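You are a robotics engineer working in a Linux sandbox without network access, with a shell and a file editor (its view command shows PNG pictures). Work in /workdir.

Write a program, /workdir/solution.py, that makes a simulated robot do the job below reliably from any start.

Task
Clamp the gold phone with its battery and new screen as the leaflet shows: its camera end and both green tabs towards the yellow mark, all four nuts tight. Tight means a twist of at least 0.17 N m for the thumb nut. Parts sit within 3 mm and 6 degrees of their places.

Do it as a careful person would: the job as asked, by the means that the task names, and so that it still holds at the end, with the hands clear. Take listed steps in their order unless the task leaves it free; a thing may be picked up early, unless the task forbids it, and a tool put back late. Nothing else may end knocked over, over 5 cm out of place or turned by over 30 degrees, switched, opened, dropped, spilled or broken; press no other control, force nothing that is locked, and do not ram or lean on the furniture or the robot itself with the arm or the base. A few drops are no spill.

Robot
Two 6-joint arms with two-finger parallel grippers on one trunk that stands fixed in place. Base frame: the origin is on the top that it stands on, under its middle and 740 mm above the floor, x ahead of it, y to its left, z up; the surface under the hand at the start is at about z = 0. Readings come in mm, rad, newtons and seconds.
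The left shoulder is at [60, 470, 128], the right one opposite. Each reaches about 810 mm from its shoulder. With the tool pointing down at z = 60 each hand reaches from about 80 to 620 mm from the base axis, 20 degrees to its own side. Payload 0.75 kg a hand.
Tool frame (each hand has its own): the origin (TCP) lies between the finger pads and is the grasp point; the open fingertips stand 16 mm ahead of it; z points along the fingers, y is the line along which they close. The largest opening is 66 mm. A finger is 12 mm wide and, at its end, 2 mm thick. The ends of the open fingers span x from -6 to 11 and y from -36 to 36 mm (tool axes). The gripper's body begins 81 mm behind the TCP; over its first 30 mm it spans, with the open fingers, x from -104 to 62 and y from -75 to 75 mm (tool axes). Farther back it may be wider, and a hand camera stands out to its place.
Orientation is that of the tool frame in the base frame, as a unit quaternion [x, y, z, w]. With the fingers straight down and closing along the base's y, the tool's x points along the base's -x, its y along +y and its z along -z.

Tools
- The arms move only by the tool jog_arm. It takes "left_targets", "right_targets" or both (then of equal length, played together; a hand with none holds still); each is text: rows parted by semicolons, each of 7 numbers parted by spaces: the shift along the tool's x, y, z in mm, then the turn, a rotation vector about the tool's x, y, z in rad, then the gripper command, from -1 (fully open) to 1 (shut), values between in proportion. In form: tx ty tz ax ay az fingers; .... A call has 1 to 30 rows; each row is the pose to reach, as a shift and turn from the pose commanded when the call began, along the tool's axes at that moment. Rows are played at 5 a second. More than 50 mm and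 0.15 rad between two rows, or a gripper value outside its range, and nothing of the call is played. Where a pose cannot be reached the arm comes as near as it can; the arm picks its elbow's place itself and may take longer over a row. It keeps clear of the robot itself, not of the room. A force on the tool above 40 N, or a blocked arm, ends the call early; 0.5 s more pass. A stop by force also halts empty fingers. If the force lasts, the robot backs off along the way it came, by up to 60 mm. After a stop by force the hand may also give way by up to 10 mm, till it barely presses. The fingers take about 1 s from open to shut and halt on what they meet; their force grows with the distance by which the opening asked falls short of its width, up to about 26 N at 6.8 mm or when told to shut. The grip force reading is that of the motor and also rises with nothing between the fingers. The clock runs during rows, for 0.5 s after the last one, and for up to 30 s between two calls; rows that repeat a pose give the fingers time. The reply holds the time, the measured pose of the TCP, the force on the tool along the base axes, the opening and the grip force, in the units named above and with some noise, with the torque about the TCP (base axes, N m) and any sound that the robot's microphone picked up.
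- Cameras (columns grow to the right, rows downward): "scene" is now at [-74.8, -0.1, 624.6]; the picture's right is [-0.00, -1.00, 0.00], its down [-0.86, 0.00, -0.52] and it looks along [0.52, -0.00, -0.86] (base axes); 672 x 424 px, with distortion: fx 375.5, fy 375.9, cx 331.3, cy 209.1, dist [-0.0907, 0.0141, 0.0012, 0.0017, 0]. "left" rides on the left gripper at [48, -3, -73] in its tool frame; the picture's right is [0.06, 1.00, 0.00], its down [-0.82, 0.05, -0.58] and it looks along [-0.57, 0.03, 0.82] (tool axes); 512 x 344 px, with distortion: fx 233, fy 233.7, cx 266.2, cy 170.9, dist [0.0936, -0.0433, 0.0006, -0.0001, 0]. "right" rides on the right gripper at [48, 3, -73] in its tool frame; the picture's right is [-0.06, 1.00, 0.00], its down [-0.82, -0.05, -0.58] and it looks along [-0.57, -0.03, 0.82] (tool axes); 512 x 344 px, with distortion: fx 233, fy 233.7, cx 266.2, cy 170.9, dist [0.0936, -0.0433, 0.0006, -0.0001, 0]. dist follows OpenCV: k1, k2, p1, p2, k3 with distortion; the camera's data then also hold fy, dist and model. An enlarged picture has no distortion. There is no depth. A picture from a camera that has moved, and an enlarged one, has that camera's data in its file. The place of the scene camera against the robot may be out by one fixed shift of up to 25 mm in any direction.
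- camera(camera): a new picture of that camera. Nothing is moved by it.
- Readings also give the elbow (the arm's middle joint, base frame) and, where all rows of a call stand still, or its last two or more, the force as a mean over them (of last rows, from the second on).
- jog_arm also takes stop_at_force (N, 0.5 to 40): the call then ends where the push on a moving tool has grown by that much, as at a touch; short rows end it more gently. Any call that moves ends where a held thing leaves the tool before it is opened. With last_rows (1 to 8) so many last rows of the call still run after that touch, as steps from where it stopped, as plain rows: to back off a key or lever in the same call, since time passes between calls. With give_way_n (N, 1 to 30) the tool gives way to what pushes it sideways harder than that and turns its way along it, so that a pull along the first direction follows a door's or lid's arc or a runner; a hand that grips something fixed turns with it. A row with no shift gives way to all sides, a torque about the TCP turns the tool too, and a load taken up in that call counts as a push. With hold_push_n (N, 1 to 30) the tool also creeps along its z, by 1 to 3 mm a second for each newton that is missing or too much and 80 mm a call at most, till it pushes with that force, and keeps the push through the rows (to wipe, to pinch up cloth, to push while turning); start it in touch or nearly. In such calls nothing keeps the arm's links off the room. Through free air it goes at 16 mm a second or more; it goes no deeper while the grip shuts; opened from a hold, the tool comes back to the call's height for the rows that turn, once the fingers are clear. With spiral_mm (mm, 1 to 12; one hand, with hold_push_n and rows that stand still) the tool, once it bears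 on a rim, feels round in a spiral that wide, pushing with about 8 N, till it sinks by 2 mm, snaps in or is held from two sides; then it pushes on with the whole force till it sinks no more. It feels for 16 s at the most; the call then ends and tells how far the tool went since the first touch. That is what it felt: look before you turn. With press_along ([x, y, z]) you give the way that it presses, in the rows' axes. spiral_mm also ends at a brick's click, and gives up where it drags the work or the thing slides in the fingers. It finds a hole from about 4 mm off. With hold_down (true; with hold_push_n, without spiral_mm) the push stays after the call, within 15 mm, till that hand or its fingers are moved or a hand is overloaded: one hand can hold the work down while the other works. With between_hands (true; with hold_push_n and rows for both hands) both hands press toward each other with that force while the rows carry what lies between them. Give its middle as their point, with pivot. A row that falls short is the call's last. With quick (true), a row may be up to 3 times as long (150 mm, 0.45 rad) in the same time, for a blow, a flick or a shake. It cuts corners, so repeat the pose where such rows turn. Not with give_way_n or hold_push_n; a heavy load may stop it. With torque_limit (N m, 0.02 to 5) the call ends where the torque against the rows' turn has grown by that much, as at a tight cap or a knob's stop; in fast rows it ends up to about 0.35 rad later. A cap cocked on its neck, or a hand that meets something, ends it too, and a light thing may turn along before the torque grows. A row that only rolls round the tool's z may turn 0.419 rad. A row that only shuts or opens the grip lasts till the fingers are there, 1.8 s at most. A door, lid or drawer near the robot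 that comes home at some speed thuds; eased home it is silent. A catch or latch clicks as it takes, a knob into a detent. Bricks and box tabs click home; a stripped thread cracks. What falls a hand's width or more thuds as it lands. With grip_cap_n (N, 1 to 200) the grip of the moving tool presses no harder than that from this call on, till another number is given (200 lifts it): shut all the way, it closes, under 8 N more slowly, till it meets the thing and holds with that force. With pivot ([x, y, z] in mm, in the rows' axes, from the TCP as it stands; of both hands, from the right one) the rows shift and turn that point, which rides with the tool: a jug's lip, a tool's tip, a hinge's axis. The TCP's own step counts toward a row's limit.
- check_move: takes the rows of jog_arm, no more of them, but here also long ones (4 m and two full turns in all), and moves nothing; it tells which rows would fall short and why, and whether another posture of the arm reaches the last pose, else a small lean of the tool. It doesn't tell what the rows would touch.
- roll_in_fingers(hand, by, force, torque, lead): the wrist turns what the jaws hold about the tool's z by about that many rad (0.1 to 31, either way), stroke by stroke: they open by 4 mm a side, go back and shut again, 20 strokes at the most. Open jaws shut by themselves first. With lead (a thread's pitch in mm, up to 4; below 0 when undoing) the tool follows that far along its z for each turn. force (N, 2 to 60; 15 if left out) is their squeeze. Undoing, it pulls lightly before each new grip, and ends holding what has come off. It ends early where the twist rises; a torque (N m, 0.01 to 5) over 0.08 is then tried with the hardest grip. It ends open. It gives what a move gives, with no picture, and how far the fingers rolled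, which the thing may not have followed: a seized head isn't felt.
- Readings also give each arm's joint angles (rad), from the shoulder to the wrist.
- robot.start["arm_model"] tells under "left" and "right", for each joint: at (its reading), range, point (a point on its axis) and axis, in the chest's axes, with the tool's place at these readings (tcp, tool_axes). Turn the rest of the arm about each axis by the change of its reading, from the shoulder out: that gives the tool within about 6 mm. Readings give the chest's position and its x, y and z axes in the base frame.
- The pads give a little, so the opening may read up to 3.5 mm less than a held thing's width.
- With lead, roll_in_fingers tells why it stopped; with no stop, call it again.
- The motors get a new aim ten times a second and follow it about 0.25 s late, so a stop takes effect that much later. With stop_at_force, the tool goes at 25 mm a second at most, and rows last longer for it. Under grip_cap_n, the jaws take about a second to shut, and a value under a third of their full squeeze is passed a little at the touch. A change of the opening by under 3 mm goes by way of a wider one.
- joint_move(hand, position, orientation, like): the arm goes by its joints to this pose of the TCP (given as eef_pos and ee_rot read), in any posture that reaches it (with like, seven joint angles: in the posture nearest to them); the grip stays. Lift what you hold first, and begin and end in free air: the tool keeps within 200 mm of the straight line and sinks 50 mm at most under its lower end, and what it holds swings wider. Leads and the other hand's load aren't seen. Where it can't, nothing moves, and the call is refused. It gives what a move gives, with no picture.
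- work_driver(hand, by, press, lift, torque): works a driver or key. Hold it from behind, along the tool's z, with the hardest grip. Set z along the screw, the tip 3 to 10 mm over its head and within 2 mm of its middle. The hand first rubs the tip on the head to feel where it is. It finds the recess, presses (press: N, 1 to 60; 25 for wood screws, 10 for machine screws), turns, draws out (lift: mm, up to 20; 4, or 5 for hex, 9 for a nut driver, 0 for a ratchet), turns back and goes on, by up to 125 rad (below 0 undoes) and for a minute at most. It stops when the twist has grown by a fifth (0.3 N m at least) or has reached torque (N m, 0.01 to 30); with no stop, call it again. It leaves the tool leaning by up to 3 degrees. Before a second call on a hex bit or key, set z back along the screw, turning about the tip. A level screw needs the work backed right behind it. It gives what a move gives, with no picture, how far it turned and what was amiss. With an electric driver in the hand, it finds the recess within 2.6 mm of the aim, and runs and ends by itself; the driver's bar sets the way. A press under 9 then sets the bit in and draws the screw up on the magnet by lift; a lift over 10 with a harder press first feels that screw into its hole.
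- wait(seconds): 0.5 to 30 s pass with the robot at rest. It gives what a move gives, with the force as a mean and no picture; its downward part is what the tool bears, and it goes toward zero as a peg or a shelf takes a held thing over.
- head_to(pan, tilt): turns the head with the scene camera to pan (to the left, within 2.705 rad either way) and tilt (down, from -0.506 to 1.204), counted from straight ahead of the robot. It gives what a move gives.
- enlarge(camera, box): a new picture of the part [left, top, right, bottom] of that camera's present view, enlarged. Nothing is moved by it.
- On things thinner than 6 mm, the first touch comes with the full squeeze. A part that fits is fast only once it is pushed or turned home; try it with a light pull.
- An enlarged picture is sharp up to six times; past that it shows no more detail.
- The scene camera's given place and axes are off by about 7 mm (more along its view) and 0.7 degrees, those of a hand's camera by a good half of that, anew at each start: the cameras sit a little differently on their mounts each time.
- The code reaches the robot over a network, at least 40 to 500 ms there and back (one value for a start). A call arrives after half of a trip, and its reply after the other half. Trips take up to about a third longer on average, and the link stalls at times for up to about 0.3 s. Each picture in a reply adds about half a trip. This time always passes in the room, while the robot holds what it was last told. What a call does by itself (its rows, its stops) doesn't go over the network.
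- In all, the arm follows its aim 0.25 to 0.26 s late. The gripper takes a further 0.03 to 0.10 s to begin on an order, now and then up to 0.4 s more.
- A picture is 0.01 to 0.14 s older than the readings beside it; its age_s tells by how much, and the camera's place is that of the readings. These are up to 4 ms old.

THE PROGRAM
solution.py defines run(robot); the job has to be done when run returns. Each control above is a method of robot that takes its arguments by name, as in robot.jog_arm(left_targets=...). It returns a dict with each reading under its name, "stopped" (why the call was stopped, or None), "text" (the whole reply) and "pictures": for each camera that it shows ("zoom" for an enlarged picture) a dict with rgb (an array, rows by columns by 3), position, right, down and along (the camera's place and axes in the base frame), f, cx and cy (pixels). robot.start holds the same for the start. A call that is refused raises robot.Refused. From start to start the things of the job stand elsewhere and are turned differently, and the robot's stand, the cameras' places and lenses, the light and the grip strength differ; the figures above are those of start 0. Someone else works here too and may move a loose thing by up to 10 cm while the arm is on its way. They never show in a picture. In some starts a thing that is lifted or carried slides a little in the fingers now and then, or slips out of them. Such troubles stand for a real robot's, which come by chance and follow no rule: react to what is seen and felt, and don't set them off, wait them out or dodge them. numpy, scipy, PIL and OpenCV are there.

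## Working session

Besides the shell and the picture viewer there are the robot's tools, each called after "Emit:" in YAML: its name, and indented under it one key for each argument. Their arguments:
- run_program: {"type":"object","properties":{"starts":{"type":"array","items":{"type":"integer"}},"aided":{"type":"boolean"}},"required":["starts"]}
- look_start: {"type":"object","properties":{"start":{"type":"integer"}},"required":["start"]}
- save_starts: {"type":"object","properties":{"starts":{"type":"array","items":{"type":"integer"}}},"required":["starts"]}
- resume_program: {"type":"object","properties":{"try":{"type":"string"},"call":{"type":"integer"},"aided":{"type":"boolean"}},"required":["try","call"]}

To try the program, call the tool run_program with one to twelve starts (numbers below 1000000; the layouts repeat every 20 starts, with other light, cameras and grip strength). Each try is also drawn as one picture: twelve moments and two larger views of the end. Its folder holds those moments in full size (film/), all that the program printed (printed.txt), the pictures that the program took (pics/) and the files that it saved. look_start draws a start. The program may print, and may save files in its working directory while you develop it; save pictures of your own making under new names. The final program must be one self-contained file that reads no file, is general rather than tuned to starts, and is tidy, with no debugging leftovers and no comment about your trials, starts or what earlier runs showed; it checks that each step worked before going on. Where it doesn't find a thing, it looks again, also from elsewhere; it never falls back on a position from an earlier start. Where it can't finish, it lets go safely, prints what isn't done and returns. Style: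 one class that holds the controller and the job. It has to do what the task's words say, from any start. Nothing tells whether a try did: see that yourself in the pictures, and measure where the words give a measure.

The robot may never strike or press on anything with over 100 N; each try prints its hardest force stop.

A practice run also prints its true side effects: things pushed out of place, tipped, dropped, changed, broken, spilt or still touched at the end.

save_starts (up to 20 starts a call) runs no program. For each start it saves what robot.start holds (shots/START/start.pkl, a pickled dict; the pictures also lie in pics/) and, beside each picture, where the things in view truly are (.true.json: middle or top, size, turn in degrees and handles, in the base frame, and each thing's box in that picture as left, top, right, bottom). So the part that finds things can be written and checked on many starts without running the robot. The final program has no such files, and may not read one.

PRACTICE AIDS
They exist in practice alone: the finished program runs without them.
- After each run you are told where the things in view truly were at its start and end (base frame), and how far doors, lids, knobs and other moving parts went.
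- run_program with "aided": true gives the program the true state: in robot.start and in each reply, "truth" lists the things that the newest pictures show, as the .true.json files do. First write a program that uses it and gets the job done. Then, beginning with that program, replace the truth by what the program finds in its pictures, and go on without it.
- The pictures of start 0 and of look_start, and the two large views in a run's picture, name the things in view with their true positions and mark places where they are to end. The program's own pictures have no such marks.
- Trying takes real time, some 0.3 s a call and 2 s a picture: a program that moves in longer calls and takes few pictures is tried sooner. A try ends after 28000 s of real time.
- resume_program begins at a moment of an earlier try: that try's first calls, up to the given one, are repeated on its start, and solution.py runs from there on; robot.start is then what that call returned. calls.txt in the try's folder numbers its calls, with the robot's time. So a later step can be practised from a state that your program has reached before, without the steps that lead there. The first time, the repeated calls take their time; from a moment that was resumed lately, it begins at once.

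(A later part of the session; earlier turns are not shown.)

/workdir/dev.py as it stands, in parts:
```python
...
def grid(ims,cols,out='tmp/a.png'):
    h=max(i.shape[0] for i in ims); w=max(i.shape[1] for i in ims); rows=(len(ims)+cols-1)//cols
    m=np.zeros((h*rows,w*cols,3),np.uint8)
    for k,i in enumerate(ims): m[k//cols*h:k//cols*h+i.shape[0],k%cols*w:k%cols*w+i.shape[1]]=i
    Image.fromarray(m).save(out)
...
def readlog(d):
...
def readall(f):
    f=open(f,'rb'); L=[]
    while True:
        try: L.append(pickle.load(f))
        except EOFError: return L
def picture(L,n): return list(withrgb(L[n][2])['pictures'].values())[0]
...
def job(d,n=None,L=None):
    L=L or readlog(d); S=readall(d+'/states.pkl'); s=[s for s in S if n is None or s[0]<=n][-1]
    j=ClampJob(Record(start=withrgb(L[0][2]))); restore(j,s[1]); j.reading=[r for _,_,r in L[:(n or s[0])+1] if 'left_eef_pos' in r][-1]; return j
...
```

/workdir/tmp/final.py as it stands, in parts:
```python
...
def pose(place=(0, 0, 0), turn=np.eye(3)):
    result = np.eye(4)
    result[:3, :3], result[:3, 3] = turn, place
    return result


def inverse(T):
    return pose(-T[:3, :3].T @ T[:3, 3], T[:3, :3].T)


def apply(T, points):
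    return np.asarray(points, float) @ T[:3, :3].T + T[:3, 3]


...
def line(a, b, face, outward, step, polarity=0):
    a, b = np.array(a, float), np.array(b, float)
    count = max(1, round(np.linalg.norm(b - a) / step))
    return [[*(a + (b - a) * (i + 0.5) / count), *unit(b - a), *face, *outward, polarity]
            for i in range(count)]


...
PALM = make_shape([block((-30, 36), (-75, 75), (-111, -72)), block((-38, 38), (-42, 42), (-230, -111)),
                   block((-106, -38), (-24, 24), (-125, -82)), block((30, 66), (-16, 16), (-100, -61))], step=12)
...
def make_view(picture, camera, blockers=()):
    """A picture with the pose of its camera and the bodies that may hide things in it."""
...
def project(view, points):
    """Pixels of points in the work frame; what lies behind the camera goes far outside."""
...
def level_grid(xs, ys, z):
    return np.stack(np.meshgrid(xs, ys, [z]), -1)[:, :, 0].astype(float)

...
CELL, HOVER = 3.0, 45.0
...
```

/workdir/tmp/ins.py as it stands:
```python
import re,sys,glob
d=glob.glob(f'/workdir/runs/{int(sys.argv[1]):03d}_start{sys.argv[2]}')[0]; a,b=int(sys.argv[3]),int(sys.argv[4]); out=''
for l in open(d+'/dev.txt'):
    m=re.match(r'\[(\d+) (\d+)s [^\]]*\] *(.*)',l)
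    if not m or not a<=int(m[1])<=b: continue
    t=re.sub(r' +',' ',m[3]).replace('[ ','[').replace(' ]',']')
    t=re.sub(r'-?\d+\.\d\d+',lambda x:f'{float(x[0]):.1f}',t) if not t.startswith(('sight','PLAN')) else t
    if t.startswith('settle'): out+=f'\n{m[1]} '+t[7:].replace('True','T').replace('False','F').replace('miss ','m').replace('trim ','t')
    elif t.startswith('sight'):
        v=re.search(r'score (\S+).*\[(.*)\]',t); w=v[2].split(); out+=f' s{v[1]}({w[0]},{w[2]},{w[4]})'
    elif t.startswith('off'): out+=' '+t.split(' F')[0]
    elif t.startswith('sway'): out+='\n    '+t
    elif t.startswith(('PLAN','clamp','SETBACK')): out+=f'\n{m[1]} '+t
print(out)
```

View /workdir/tmp/a.png

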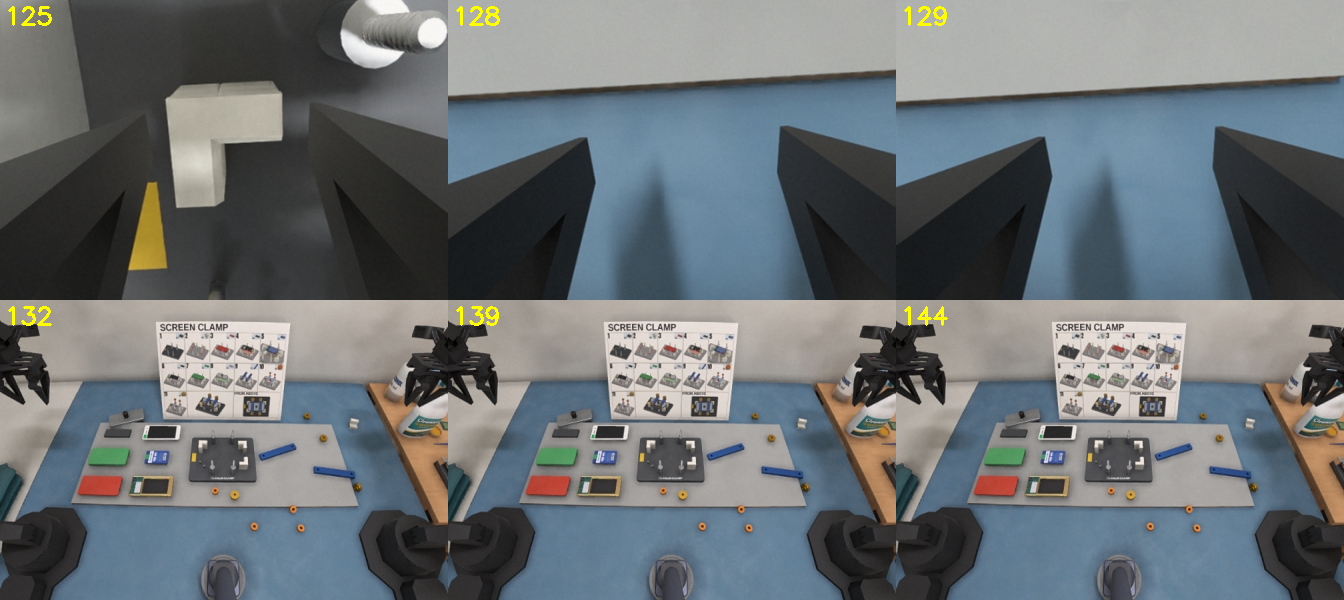

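```bash
cd /workdir && cat > tmp/t5.py <<'P'
from dev import *
d='runs/027_start63'; L=readlog(d); j=job(d,134,L)
for n in (135,140,145,150,155,160):
    r=L[n][2]; T=pose(r['right_eef_pos'],Rotation.from_quat(r['right_ee_rot']).as_matrix()); P=apply(T,PALM.points); k=P[:,1].argmin()
    print(n,T[:3,3].round(),T[:3,2],T[:3,0],'palm min y',P[k].round(),'F',r['right_wrist_force'],'elbow',r['right_elbow'])
ims=[np.array(Image.open(f).convert('RGB').resize((560,353))) for f in [f'runs/027_start{s}/pics/000_scene.png' for s in (60,61,62,64,65,66,67,68)]]
ims.append(np.array(Image.open(d+'/film/09_288s.png').convert('RGB').resize((560,353))))
grid(ims,3)
P
python3 -m tmp.t5
```

```text
135 [ 462. -479.  247.] [ 0.18  0.4  -0.9 ] [0.19 0.88 0.43] palm min y [ 442. -628.  316.] F [-4.6, 1.4, -2.4] elbow [134.1, -488.0, 424.1]
140 [ 470. -466.  165.] [ 0.18  0.62 -0.76] [-0.11 -0.76 -0.64] palm min y [ 466. -646.  319.] F [-1.9, 1.5, -0.8] elbow [163.9, -502.9, 414.0]
145 [ 466. -466.  166.] [ 0.18  0.62 -0.77] [-0.12 -0.76 -0.64] palm min y [ 462. -646.  321.] F [-0.1, 0.5, -0.2] elbow [160.1, -502.0, 415.2]
150 [ 466. -476.  246.] [ 0.21  0.39 -0.9 ] [0.17 0.89 0.43] palm min y [ 445. -625.  315.] F [0.5, 2.1, 2.0] elbow [132.0, -486.8, 425.0]
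155 [ 464. -470.  172.] [ 0.16  0.63 -0.76] [-0.15 -0.75 -0.65] palm min y [ 463. -652.  323.] F [-3.5, 2.1, -2.1] elbow [161.8, -504.1, 413.9]
160 [ 463. -476.  244.] [ 0.2   0.39 -0.9 ] [0.19 0.88 0.43] palm min y [ 442. -625.  314.] F [-3.5, 1.8, 0.0] elbow [132.2, -487.1, 425.0]
```

View /workdir/tmp/a.png

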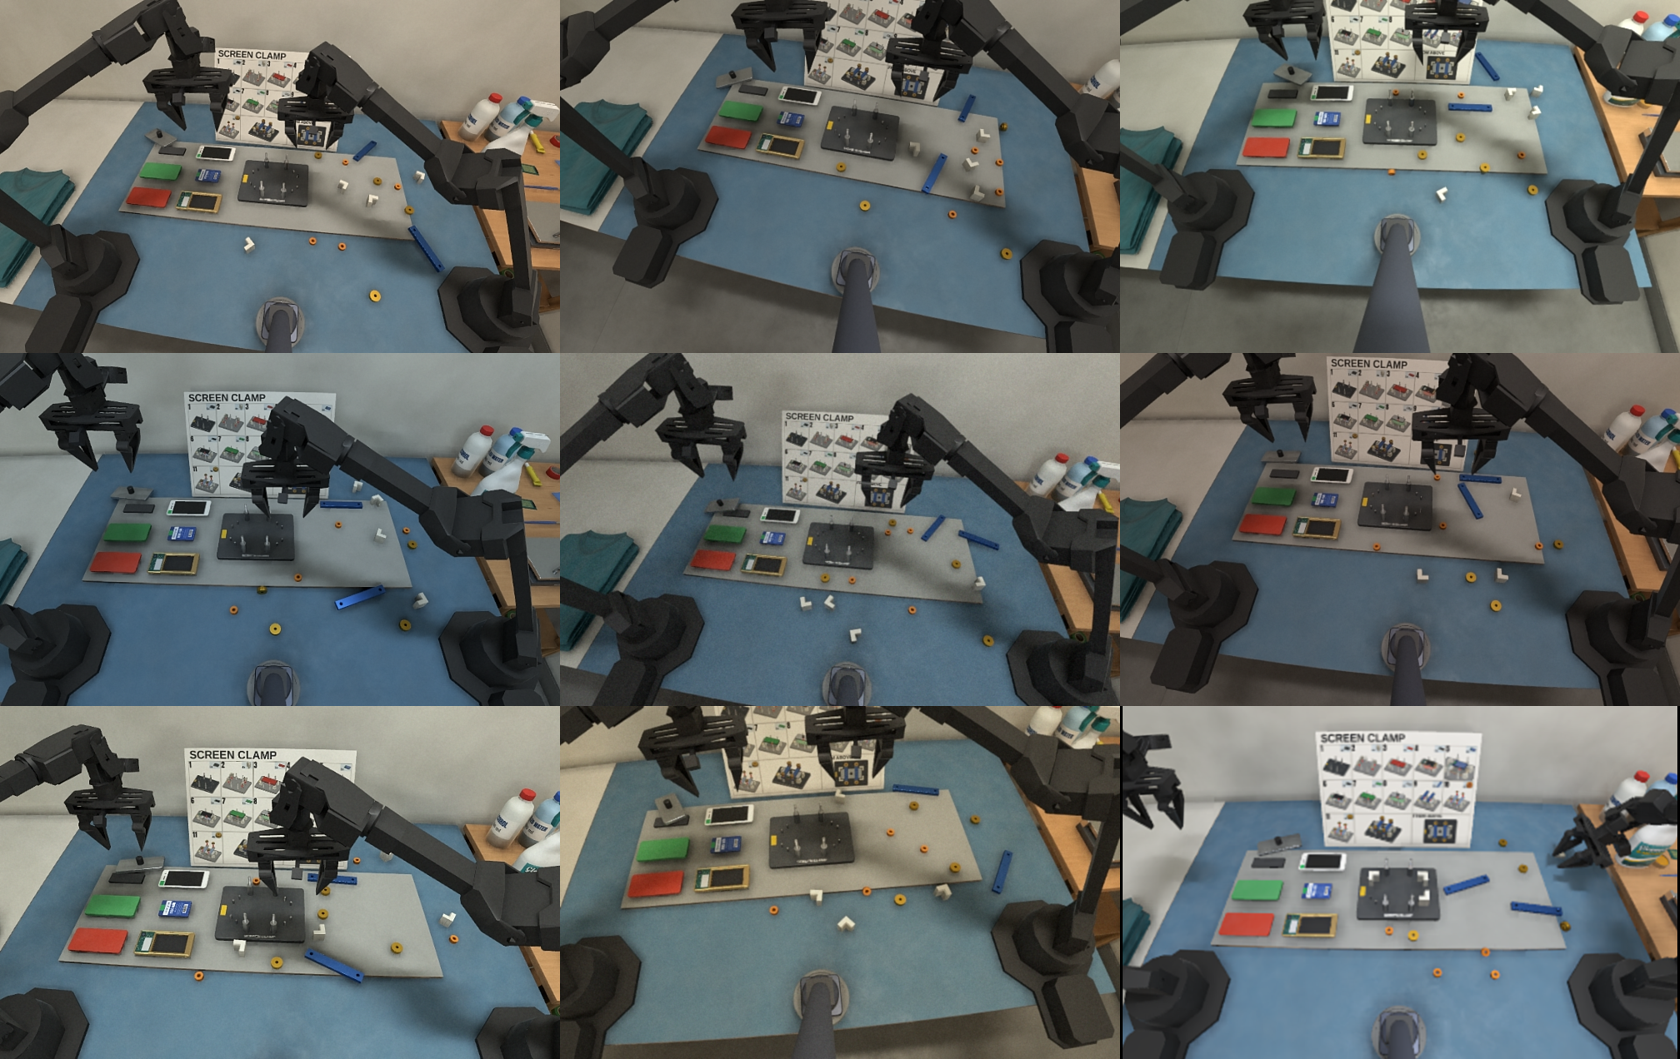

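```bash
cd /workdir && cat > tmp/t5.py <<'P'
from dev import *
for d in sorted(glob.glob('runs/027_start*'))+sorted(glob.glob('runs/026_start5*')):
    s=readall(d+'/states.pkl')[0][1]; pl=level_grid(np.arange(-500,500,CELL),np.arange(-720,720,CELL),15)[s['table']]
    mid=pl[abs(pl[:,0])<100]; B=apply(inverse(s['origin']),mid)
    print(d[-2:],'work x',pl[:,0].min(),pl[:,0].max(),'y',mid[:,1].min(),mid[:,1].max(),'base y',B[:,1].min().round(),B[:,1].max().round(),'origin',s['origin'][:2,3].round(),'yaw',np.degrees(np.arctan2(s['origin'][1,0],s['origin'][0,0])).round(1),'board',((s['board'][0].low+s['board'][0].high)/2)[:2].round())
d='runs/027_start63'; L=readlog(d); j=job(d,134,L)
v=make_view(picture(L,132),j.scene.camera); im=cv2.resize(v.rgb.astype(np.uint8),None,fx=2,fy=2)
for y in (-560,-600,-640):
    for x in range(200,700,100):
        p=project(v,apply(j.origin,np.array([(x,y,0),(x,y,250.)])))*2; cv2.line(im,tuple(p[0].astype(int)),tuple(p[1].astype(int)),(255,255*(y==-600),255*(y==-640)),1)
for x in (650,700,750):
    p=project(v,apply(j.origin,np.array([(x,-500,0),(x,500,0.)])))*2; cv2.line(im,tuple(p[0].astype(int)),tuple(p[1].astype(int)),(255,0,0),1)
grid([im[:600]],1)
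P
python3 -m tmp.t5
```

```text
60 work x -422.0 349.0 y -582.0 579.0 base y -533.0 628.0 origin [-373.  -48.] yaw -0.1 board [-1. 26.]
61 work x -422.0 352.0 y -582.0 579.0 base y -537.0 625.0 origin [-377.  -47.] yaw 0.2 board [-0. 25.]
62 work x -422.0 352.0 y -582.0 579.0 base y -582.0 579.0 origin [-324.   -0.] yaw 0.0 board [-0. 26.]
63 work x -368.0 352.0 y -579.0 582.0 base y -578.0 584.0 origin [-320.   -3.] yaw 0.2 board [-1. 26.]
64 work x -422.0 349.0 y -582.0 579.0 base y -531.0 630.0 origin [-368.  -52.] yaw 0.1 board [-1. 26.]
65 work x -422.0 352.0 y -582.0 579.0 base y -530.0 632.0 origin [-376.  -54.] yaw 0.3 board [-0. 25.]
66 work x -422.0 352.0 y -582.0 579.0 base y -539.0 625.0 origin [-370.  -51.] yaw 1.0 board [-0. 26.]
67 work x -389.0 352.0 y -582.0 579.0 base y -531.0 631.0 origin [-367.  -49.] yaw -0.4 board [-1. 25.]
68 work x -410.0 349.0 y -582.0 582.0 base y -586.0 580.0 origin [-378.   -1.] yaw 0.6 board [-1. 25.]
69 work x -422.0 349.0 y -582.0 579.0 base y -535.0 629.0 origin [-371.  -53.] yaw 0.8 board [-0. 26.]
70 work x -422.0 349.0 y -582.0 579.0 base y -531.0 630.0 origin [-367.  -52.] yaw 0.1 board [-1. 25.]
71 work x -413.0 349.0 y -582.0 579.0 base y -530.0 632.0 origin [-374.  -50.] yaw -0.3 board [-1. 25.]
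50 work x -392.0 352.0 y -582.0 579.0 base y -532.0 630.0 origin [-367.  -52.] yaw 0.2 board [-1. 25.]
52 work x -422.0 352.0 y -582.0 579.0 base y -532.0 631.0 origin [-375.  -54.] yaw 0.5 board [-1. 25.]
53 work x -422.0 349.0 y -582.0 579.0 base y -534.0 628.0 origin [-374.  -50.] yaw 0.3 board [-1. 25.]
55 work x -422.0 349.0 y -582.0 579.0 base y -532.0 630.0 origin [-373.  -49.] yaw -0.2 board [-0. 26.]
57 work x -326.0 352.0 y -582.0 579.0 base y -529.0 632.0 origin [-323.  -54.] yaw 0.1 board [-1. 25.]
58 work x -368.0 352.0 y -582.0 579.0 base y -528.0 633.0 origin [-318.  -52.] yaw -0.2 board [-0. 25.]
59 work x -398.0 349.0 y -582.0 582.0 base y -584.0 582.0 origin [-378.   -2.] yaw 0.4 board [-1. 25.]
```

View /workdir/tmp/a.png

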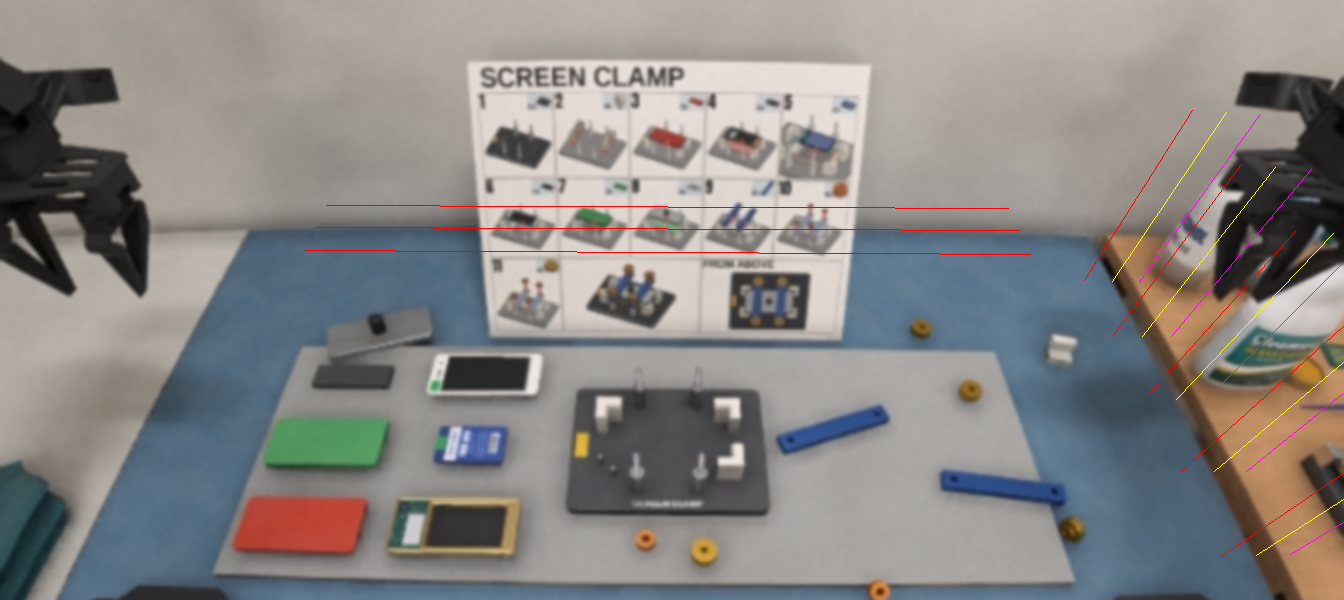

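```bash
cd /workdir && python3 -m tmp.track 27 71 "silicone mat" 192 295 | cut -c1-150; python3 tmp/ins.py 27 71 219 240 | cut -c1-170 | head -20
```

```text
192 [372,58,37]t14 | ident scene  [373. 59. 40.] up 0.97 merit 0.94
193 | ident scene thumb nut [73. -66. 7.] up 1.0 merit 0.93; SURVEY 20; PLAN 4  left cost 8.56 at [372. 60. 37.] tilt 14 lean 14 0 [145. 100. 0.]
195 | sight  0.91 n 76 [1.6 -0.6 -1.6 0.2 -0.3 -0.2]
201 | fingers 0 gap 57.4 force 8.3
202 [372,57,63]t13 | 
203 | sight  0.88 n 71 [-0.4 0.1 0.6 0. 0.5 -0.2]
204 [142,99,28]t1 | 
206 | sight  0.93 n 77 [-0.4 -0.1 0.2 0.4 -0. 0.1]
207 [144,100,8]t0 | 
208 [144,99,3]t0 | 
209 | fingers 66.0 gap 66.0 force 0.1
210 | PLAN 4  left cost 0.61 at [145. 100. 0.] tilt 0 lean 0 0 seat
212 | sight  0.97 n 88 [1.2 0.3 -0.4 0.3 -0.3 0.3]
216 | fingers 0 gap 57.5 force 8.1
218 | sight  0.91 n 74 [-0.4 0. 0.4 0.1 0.1 -0.]
219 [373,52,64]t0 | 
221 | sight  0.88 n 75 [-0.7 0.1 0. -0.1 0.2 0.1]
223 [372,51,52]t1 | 
224 [372,52,45]t2 | 
225 | sight  0.89 n 68 [-3. 0.1 -0.1 0.1 1.4 -0.1]
226 [372,51,55]t2 | 
228 [371,48,52]t1 | 
231 [373,46,49]t1 | 
232 [372,48,42]t7 | 
233 | sight  0.87 n 74 [3.1 -0.1 -0.9 0.6 7.1 -0.2]
234 [374,45,63]t8 | 
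241 | sight  0.84 n 75 [0.3 0. 0. 0. 0.2 -0.]
242 [373,51,36]t12 | 
243 | sight  0.78 n 58 [-3.4 -0.6 -0.5 -0.2 10.7 -0.]
245 | sight  0.85 n 63 [1.7 -0.1 -0.7 -0. -0.2 0.]
247 | sight  0.86 n 65 [0.2 0. -0.1 0. -0.4 -0.]
248 [374,51,72]t11 | 
252 [374,48,54]t4 | 
257 | sight  0.76 n 67 [-0.4 -0.1 0.1 0.1 2.2 0.1]
267 | sight  0.74 n 66 [0.4 0. 0. 0.2 0.4 -0.]
272 [369,50,56]t3 | 
277 | sight  0.81 n 69 [2.4 0. -1. 0.4 3.6 -0.]
280 [369,55,55]t3 | 
281 [370,55,52]t2 | 
285 [373,47,39]t12 | 
287 | sight  0.88 n 88 [-0.1 0.3 0. 1.3 9.3 -0.6]
288 [368,50,48]t12 | 
289 | SETBACK in settle a pose is out of reach
290 | fingers 0 gap 57.1 force 7.9
291 [368,54,60]t13 | 
292 | SETBACK in set_down stopped in row 5 (left hand): the force on the tool passed i
293 | fingers 0 gap 57.4 force 9.1
294 [143,97,32]t28 | 
 s0.88(-0.7,0.,0.2)
222 clamp [0.1 0.2 -0.2 0.1 -0.1 0.1]
223 T 1 m[-0.1 0.3 -0.4] t[0. 0. 0.] s0.89(-3.,-0.1,1.4) off [0.1 4.1 23.4] 24.8
227 clamp [0.1 0.1 0.1 0.1 -0.1 0.1]
230 T 3 m[0.5 -0.5 0.2] t[1.5 -0.8 1.0] s0.87(3.1,-0.9,7.1) off [-0.4 -3.1 19.8] 27.6
235 clamp [0.4 0. -0.1 0.1 -0.1 0.1]
239 T 4 m[0. 0.8 1.6] t[1.1 0.7 1.9]
```

```bash
cd /workdir && ls && wc -l src/*.py && cat build.sh
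```

```text
build.sh
dev.py
exp_head.py
mont.py
pics
runs
shots
solution.py
src
start0
sub.py
sum.sh
tmp
vis0.py
   168 src/a_core.py
   167 src/b_shapes.py
   153 src/c_parts.py
   280 src/d_pictures.py
   354 src/e_control.py
    20 src/exp1.py
    38 src/exp10.py
    33 src/exp11.py
    20 src/exp2.py
    15 src/exp3.py
    11 src/exp4.py
    30 src/exp5.py
    41 src/exp6.py
     1 src/exp7.py
    11 src/exp8.py
    17 src/exp9.py
   141 src/f_survey.py
   156 src/g_plan.py
   383 src/h_job.py
     1 src/keys.py
    80 src/wrap.py
  2120 total
#!/bin/bash
cd /workdir; cat src/[a-h]_*.py > tmp/final.py
if [ $# = 0 ]; then cp tmp/final.py solution.py; else cat tmp/final.py src/wrap.py "$@" > solution.py; fi
python3 -c "compile(open('solution.py').read(),'solution.py','exec')"
```

```bash
cd /workdir && cat src/e_control.py
```

```text
# ---------------------------------------------------------------- the job

CELL, HOVER = 3.0, 45.0
STROKE, NUT_WIDTH, NUT_OPENING = 5.5, 24.0, 40.0
ENOUGH_TWIST, AMPLE_TWIST = 0.32, 0.36  # as read, with about 0.1 N m of the wrist's friction
SEATED_SLACK = (1.5, 1.5, 2, 0.04, 0.04, 0.04)
HEAD_AIMS = ((0, 0.95), (0.35, 0.9), (-0.35, 0.9))
LEANS = [np.array([x, y, 0]) * sign * DEG for x, y in ((9, 0), (0, 12), (0, 28), (22, 0), (0, 45), (16, 25), (16, -25))
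         for sign in (1, -1)]
SEEK = [np.zeros(3)] * 3 + [turn @ (1.3, 0, 0) for turn in turns(4)] + [np.zeros(3)] * 3


class Setback(Exception):
    """Something did not go as planned; the step is begun again from a new look."""


def pace(length):
    """The share of a way, this many full steps long, done at each row; it eases in and out."""
    rows = np.arange(int(np.ceil(length + 1.5)) if length > 0.05 else 1)
    speeds = np.minimum(1, np.minimum(rows + 0.6, rows[::-1] + 0.4) / 1.6)
    return np.cumsum(speeds) / speeds.sum()


def trimmed(T, shift):
    """The tool pose with its fingertips shifted; sideways by the wrist alone, which has the least play."""
    x, y, z = shift @ T[:3, :3]
    wrist = pose((0, 0, z - HAND_LENGTH), rot(np.array([-y, x, 0]) / (HAND_LENGTH + TIP)))
    return T @ wrist @ pose((0, 0, HAND_LENGTH))


def shortfall(T, floor):
    """How far a tool pose must be raised to keep the fingertips above this height."""
    return max(floor - apply(T, [(-2, 0, TIP), (8, 0, TIP)])[:, 2].min(), 0.0)


def steps_between(T, other, step):
    change = deviation(T, other)
    return max(np.linalg.norm(change[:3]) / step, np.linalg.norm(change[3:]) / 0.125)


class ClampJob:
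    def __init__(self, robot):
        self.robot, self.reading = robot, robot.start
        self.origin = np.eye(4)
        self.offsets = {hand: np.zeros(6) for hand in HANDS}
        self.mount = dict(CAMERA_MOUNT)
        self.command = {hand: self.joints(hand) for hand in HANDS}
        self.trim = np.zeros(3)
        self.opening = {hand: MAX_GAP for hand in HANDS}
        self.parked = set()
        self.clamp = np.eye(4)
        self.scene = self.table = self.hold = None
        self.sightings, self.furniture, self.board = [], [], []
        self.parts, self.ruled_out, self.failed_poses = [], [], []

    # ------------------------------------------------------------ moving an arm

    def call(self, name, **arguments):
        reply = getattr(self.robot, name)(**arguments)
        if "left_eef_pos" in reply:
            self.reading = reply
        return reply

    def joints(self, hand):
        """The joint readings, refined by the finer reading of the tool's pose."""
        q = np.array(self.reading[f"{hand}_joint angles"], float)[[0, 1, 3, 4, 5, 6]]
        read = pose(self.reading[f"{hand}_eef_pos"], Rotation.from_quat(self.reading[f"{hand}_ee_rot"]).as_matrix())
        T, weight = forward(hand, q), np.repeat([10, 1500], 3)
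        slopes = np.array([deviation(T, forward(hand, q + nudge * 1e-5)) * weight for nudge in np.eye(6)]) / 1e-5
        return q + np.linalg.solve(slopes @ slopes.T + 1e6 * np.eye(6), slopes @ (deviation(T, read) * weight))

    def tool(self, hand, q=None):
        """Where the tool truly is, now or at these joint readings."""
        return self.origin @ forward(hand, (self.joints(hand) if q is None else q) + self.offsets[hand])

    def angles(self, hand, T):
        """The joint readings that put the tool at this pose; None if the arm can't take it."""
        q = solve_joints(hand, inverse(self.origin) @ T)
        if q is not None and (JOINT_LOW < q).all() and (q < JOINT_HIGH).all():
            return q - self.offsets[hand]
        return None

    def near(self, hand, T, reach=604.0):
        return self.origin @ within_reach(hand, inverse(self.origin) @ T, reach)

    def send(self, hand, commands, **options):
        """Play joint commands as rows; if the robot stops early, tell why."""
        rows, before = [], self.command[hand]
        for q in commands:
            count = int(steps_between(forward(hand, before), forward(hand, q), 41) / 1.17) + 1
            rows += list(np.linspace(before, q, count + 1)[1:])
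            before = q
        self.parked.discard(hand)
        for first in range(0, len(rows), 30):
            start, batch = inverse(forward(hand, self.command[hand])), rows[first:first + 30]
            grip = 1 - 2 * self.opening[hand] / MAX_GAP
            text = ";".join(" ".join(f"{value:.6f}" for value in (*untwist(start @ forward(hand, q)), grip))
                            for q in batch)
            self.command[hand] = batch[-1]
            stopped = self.call("jog_arm", **{f"{hand}_targets": text}, **options)["stopped"]
            if stopped:
                self.stay(hand)
                return stopped
        return None

    def stay(self, hand):
        """Command the arm to where it is, which after a stop is the only way to know its command."""
        q = self.joints(hand)
        self.joint_move(hand, q - sag_and_play(q)[0])

    def lead(self, hand, path, rest=True):
        """Lead the joints along a path of readings, commanding each ahead by its sag and play."""
        if any(q is None for q in path):
            raise Setback("a pose is out of reach")
        before, way, commands = self.joints(hand), np.zeros(6), []
        for q in path:
            moves = abs(q - before) > np.where(way == 0, (2.5e-3, 1e-3, 1e-3, 3e-4, 3e-4, 3e-3), 3e-4)
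            way, before = np.where(moves, np.sign(q - before), way), np.where(moves, q, before)
            sag, play = sag_and_play(before)
            commands.append(before - sag + way * play)
        pause = 1 if before[2] > 0.75 else 6  # a nearly straight arm is slow to arrive
        stopped = self.send(hand, commands + (commands[-1:] * pause + [before - sag]) * rest)
        if stopped:
            raise Setback(stopped)

    def straight(self, hand, start, target, step=36):
        change = deviation(start, target)
        return [self.angles(hand, self.near(hand, displaced(start, change * share)))
                for share in pace(steps_between(start, target, step))]

    def glide(self, hand, *targets, step=36, rest=True):
        """Move the tool in straight lines through the targets, by at most step mm a row."""
        poses = [self.tool(hand)] + [trimmed(target, self.trim) for target in targets]
        path = [q for start, end in zip(poses, poses[1:]) for q in self.straight(hand, start, end, step)]
        self.lead(hand, path, rest)

    def sway_down(self, hand, target, *radii):
        """Sink to the target with the fingertips circling, once at each radius, so that a held part finds its way."""
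        rows = [(height, radii[0]) for height in np.arange(self.miss(hand, target)[2], 0, -1.2)]
        rows += [(0, radius) for radius in radii for _ in range(6)] + [(0, 0)]
        poses = [trimmed(raised(target, height), self.trim + rot_z(row)[:, 0] * radius)
                 for row, (height, radius) in enumerate(rows)]
        self.lead(hand, [self.angles(hand, self.near(hand, T)) for T in poses])

    def miss(self, hand, target):
        """How far the fingertips lie from where the target has them."""
        return apply(self.tool(hand), PAD) - apply(target, PAD)

    def settle(self, hand, target, sideways, upright, tries=6):
        """Come down onto the target again and again, aiming better, until within these distances of it."""
        for attempt in range(tries):
            self.glide(hand, *[backed(target, 4)] * (attempt > 0), target, step=4)
            miss, patience = self.miss(hand, target), 1 + attempt / tries
            if np.hypot(*miss[:2]) < sideways * patience and abs(miss[2]) < upright * patience:
                return True
            self.trim = np.clip(self.trim - miss * (0.8 if attempt < 2 else 0.5), -6, 6)
        return False

    def set_fingers(self, hand, opening, **options):
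        self.opening[hand] = min(opening, MAX_GAP)
        self.send(hand, [self.command[hand]] * 2, **options)

    def roll(self, hand, angle, **options):
        """Set the fingers, then turn the last joint alone, clockwise; if the robot stops early, tell why."""
        grip = 1 - 2 * self.opening[hand] / MAX_GAP
        rows = [f"0 0 0 0 0 {angle * share:.5f} {grip:.5f}" for share in (0, *pace(abs(angle) / 0.41))]
        self.command[hand] = self.command[hand] + SIDE[hand] * angle * np.eye(6)[5]
        return self.call("jog_arm", **{f"{hand}_targets": ";".join(rows)}, **options)["stopped"]

    def joint_move(self, hand, q):
        T = forward(hand, q)
        self.call("joint_move", hand=hand, position=T[:3, 3].tolist(), like=np.insert(q, 2, 0).tolist(),
                  orientation=Rotation.from_matrix(T[:3, :3]).as_quat().tolist())
        self.command[hand] = q

    def hand_bodies(self, hand, T, opening=None):
        gap = self.reading[f"{hand}_finger_gap"] if opening is None else opening
        return [body(fingers(round(gap)), T), body(PALM, T)]

    def obstacles(self, but=None):
        held = self.hold and self.hold.part
        return self.furniture + self.board + [body(CLAMP, self.clamp)] * bool(self.board and but is not self) + [
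            body(part.shape, part.pose) for part in self.parts if part is not but and part is not held]

    def route(self, hand, target, margin):
        """A path to the target that rises, swings over what is in the way and comes down again."""
        start, obstacles = self.tool(hand), self.obstacles()

        def free(q):
            T = self.tool(hand, q)
            moving = self.hand_bodies(hand, T)
            moving += [body(self.hold.part.shape, T @ self.hold.pose)] if self.hold else []
            return all(min(piece.low[2], clearance(piece, obstacles, margin)) >= margin for piece in moving)

        def highest(T, top):
            poses = [self.near(hand, raised(T, height), 603) for height in np.linspace(top - T[2, 3], 0, 5)]
            return next((high for high in poses if self.angles(hand, high) is not None), T)

        for rise, pull in product((0, 20, 45, 75, 110, 160), (0, 0.3, 0.6)):
            over = [highest(T, max(start[2, 3], target[2, 3]) + rise) for T in (start, target)]
            ends = [self.angles(hand, T) for T in over]
            if any(q is None for q in ends):
                continue
            bend = pull * np.array([0, -1, 1, 0, 0, 0])
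            curve = [ends[0] + (ends[1] - ends[0]) * t + bend * 4 * t * (1 - t) for t in np.linspace(0, 1, 25)]
            poses = [forward(hand, q) for q in curve]
            done = np.cumsum([0] + [steps_between(a, b, 36) + 1e-6 for a, b in zip(poses, poses[1:])])
            swing_over = [np.array([np.interp(share * done[-1], done, joint) for joint in np.transpose(curve)])
                          for share in pace(done[-1])]
            path = self.straight(hand, start, over[0]) + swing_over + self.straight(hand, over[1], target)
            if all(q is not None for q in path) and all(free(q) for q in curve):
                return path
        return None

    def travel(self, hand, target, margin=14):
        other = HANDS[hand == "left"]
        if other not in self.parked:
            self.park(other)
        path, self.trim = self.route(hand, target, margin), np.zeros(3)
        if path is None:
            raise Setback("there is no free way")
        self.lead(hand, path)

    def park(self, hand):
        """Move a hand aside, out of the scene camera's and the other hand's way."""
        q = solve_joints(hand, pose(SHOULDER[hand] + (270, 0, 130), pointing_down()))
        path = self.route(hand, self.tool(hand, q), 25) if self.board else None
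        if path is not None:
            self.lead(hand, path)
        self.joint_move(hand, q)
        self.parked.add(hand)

    def park_both(self):
        for hand in sorted(set(HANDS) - self.parked, key=lambda hand: self.tool(hand)[2, 3]):
            self.park(hand)

    # ------------------------------------------------------------ looking

    def look(self, camera, points=None, but=None):
        """A new picture, enlarged round the points if some are given."""
        blockers = self.obstacles(but)
        if camera == "scene":
            place = self.scene.camera
        else:
            place = self.tool(camera) @ self.mount[camera]
            blockers += self.hand_bodies(camera, self.tool(camera))[:1]
            if self.hold and self.hold.part is not but:
                blockers.append(body(self.hold.part.shape, self.tool(camera) @ self.hold.pose))
        if points is not None:
            lens = self.scene if camera == "scene" else make_view(self.robot.start["pictures"][camera], place)
            pixels = project(lens, points).clip(0, lens.size - 1)
            low, high = pixels.min(0), pixels.max(0)
            half = lens.size / 2 * max(*((high - low) / lens.size), magnification(lens, points.mean(0)) / 4.5, 1 / 6)
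            if half[0] < 0.4 * lens.size[0]:
                middle = np.clip((low + high) / 2, half + 1, lens.size - half - 2)
                box = np.r_[middle - half, middle + half].round().astype(int).tolist()
                return make_view(self.call("enlarge", camera=camera, box=box)["pictures"]["zoom"], place, blockers)
        return make_view(self.call("camera", camera=camera)["pictures"][camera], place, blockers)

    def find_clamp(self, pan, tilt):
        """Turn the head and find the clamp, a dark plate on a light board; that gives the scene camera's pose.
        The first time it also sets the work frame."""
        self.call("head_to", pan=pan, tilt=tilt)
        picture = self.call("camera", camera="scene")["pictures"]["scene"]
        self.scene = view = make_view(picture, self.origin @ stated_pose(picture))
        if self.board:
            places, headings = [self.clamp[:3, 3]], [self.clamp[:3, :3]]
        else:
            grid, headings = level_grid(range(160, 650, 5), range(-400, 400, 5), PLATE_TOP), turns(120)
            brightness = sample(view.image.max(2), project(view, grid))
            darkness = cv2.blur(brightness, (64, 64)) - cv2.GaussianBlur(brightness, (0, 0), 10)
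            places = [place * (1, 1, 0) for place, _ in peaks(darkness, grid, 90, 4)]
        for place in places:
            close = self.look("scene", place + block((-130, 130), (-130, 130), (0, 60)), self)
            trials = [pose(place, turn) for turn in headings]
            fit = locate(close, CLAMP, trials, 90 if self.board else 50, 4, (30, 30, 25, 0.02, 0.02, 0.1), 8)
            if fit.merit > 0.6:
                if not self.board:
                    self.origin = inverse(flattened(fit.pose)) @ self.origin
                view.camera = self.clamp @ inverse(fit.pose) @ view.camera
                return True
        return False

    def find_furniture(self):
        """Locate the board under the clamp and the leaflet that leans behind it."""
        view, ahead = self.scene, self.origin[:3, :3]
        board = locate(view, BOARD, [pose(turn=rot_z(a * DEG)) for a in range(-9, 10, 3)], 24, 1.5,
                       (30, 30, 1, 0.002, 0.002, 0.05))
        trials = [pose(ahead @ (160, 0, 4), ahead @ rot_z((a - 90) * DEG) @ rot_x(60 * DEG)) for a in (-6, 0, 6)]
        leaflet = locate(view, LEAFLET, trials, 30, 1.5, (30, 30, 2, 0.05, 0.05, 0.1))
        self.board = [body(BOARD, flattened(board.pose))]
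        self.furniture = [body(LEAFLET, leaflet.pose)] + [body(shape, self.origin) for shape in TRUNK]
        return board.score > 0.4

    def viewpoints(self, hand, count, distance=130):
        """Tool poses, as unlike as can be, from which the hand's camera sees the clamp."""
        obstacles, options = self.obstacles(), []
        for turn, lean, tip in product(turns(12), (-35, -10, 15, 35), (-25, 0, 25)):
            T = pose((0, 0, 30), turn @ pointing_down(0, lean * DEG) @ rot_x(tip * DEG)) @ pose((25, 0, -distance))
            q = self.angles(hand, T)
            if (q is not None and q[2] > 0.5 and q[4] > 0.5 and abs(q[5]) < 2.4
                    and all(clearance(piece, obstacles, 45) >= 45 for piece in self.hand_bodies(hand, T))):
                options.append((T, q * (2, 2, 1.5, 1, 1, 0.6)))
        chosen = [min(options, key=lambda option: option[0][2, 2] + abs(option[1][5]))]
        while len(chosen) < count:
            chosen.append(max(options, key=lambda option: min(np.linalg.norm(option[1] - q) for _, q in chosen)))
        return [T for T, _ in chosen[:1] + sorted(chosen[1:], key=lambda option: option[1][5])]

    def note_sighting(self, hand, view, fit, on_clamp):
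        spread = np.linalg.inv(fit.information + 1e-3 * np.eye(6))
        spread += np.diag([0.25 if on_clamp else 0.1] * 3 + [1.5e-3] * 3) ** 2
        self.sightings.append(Record(hand=hand, q=self.joints(hand), on_clamp=on_clamp, axes=fit.pose[:3, :3].T,
                                     seen=inverse(fit.pose) @ view.camera,
                                     weight=np.linalg.cholesky(np.linalg.inv(spread)).T))
        self.solve_errors()

    def calibrate(self, hand):
        """Look at the clamp from several sides to find the arm's and its camera's errors. In the mean of
        these pictures only the fingers are sharp, which tells where they are against the camera."""
        seen, pictures = 0, []
        for T in self.viewpoints(hand, 7):
            self.travel(hand, T, 40)
            view = self.look(hand)
            view.blockers = self.hand_bodies(hand, self.tool(hand), MAX_GAP - 8)[:1]
            trials = [pose((0, 0, z), rot_z(a * DEG)) for z in (-20, 0, 20) for a in (-8, -4, 0, 4, 8)]
            fit = locate(view, CLAMP, trials, 40 if seen else 75, 4, (30, 30, 30, 0.1, 0.1, 0.1))
            pictures.append(view.image)
            if fit.score > 0.5:
                self.note_sighting(hand, view, fit, True)
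                seen += 1
        view.image, view.camera, view.blockers, view.slopes = np.mean(pictures, axis=0), self.mount[hand], [], {}
        trials = [pose((0, 0, z), rot_z(a * DEG)) for z in range(-6, 7, 3) for a in (-2, 0, 2)]
        fit = locate(view, fingers(MAX_GAP), trials, 16, 1.5, (6, 6, 6, 0.005, 0.005, 0.03), 8)
        self.note_sighting(hand, view, fit, False)
        return seen >= 4 and fit.score > 0.5

    def solve_errors(self):
        """Fit the base's place, the joints' offsets and the cameras' mounts to all sightings."""
        expected = np.r_[40, 40, 1.2, 0.04, ([0.02, 0.015, 0.015, 0.04, 0.04, 0.04] + [6] * 3 + [0.008] * 3) * 2]
        start = pose(self.origin[:3, 3] * (1, 1, 0), self.origin[:3, :3])

        def residuals(x):
            self.origin = start @ pose(x[:3], rot_z(x[3]))
            for hand, errors in zip(HANDS, x[4:].reshape(2, 12)):
                self.offsets[hand], self.mount[hand] = errors[:6], displaced(CAMERA_MOUNT[hand], errors[6:])
            rows = [x / expected]
            for s in self.sightings:
                camera = self.tool(s.hand, s.q) @ self.mount[s.hand] if s.on_clamp else self.mount[s.hand]
                rows.append(s.weight @ deviation(np.eye(4), s.seen @ inverse(camera), s.axes))
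            return np.concatenate(rows)

        residuals(least_squares(residuals, np.zeros(len(expected)), x_scale=expected, loss="soft_l1", f_scale=2).x)
        self.furniture[1:] = [body(shape, self.origin) for shape in TRUNK]
```

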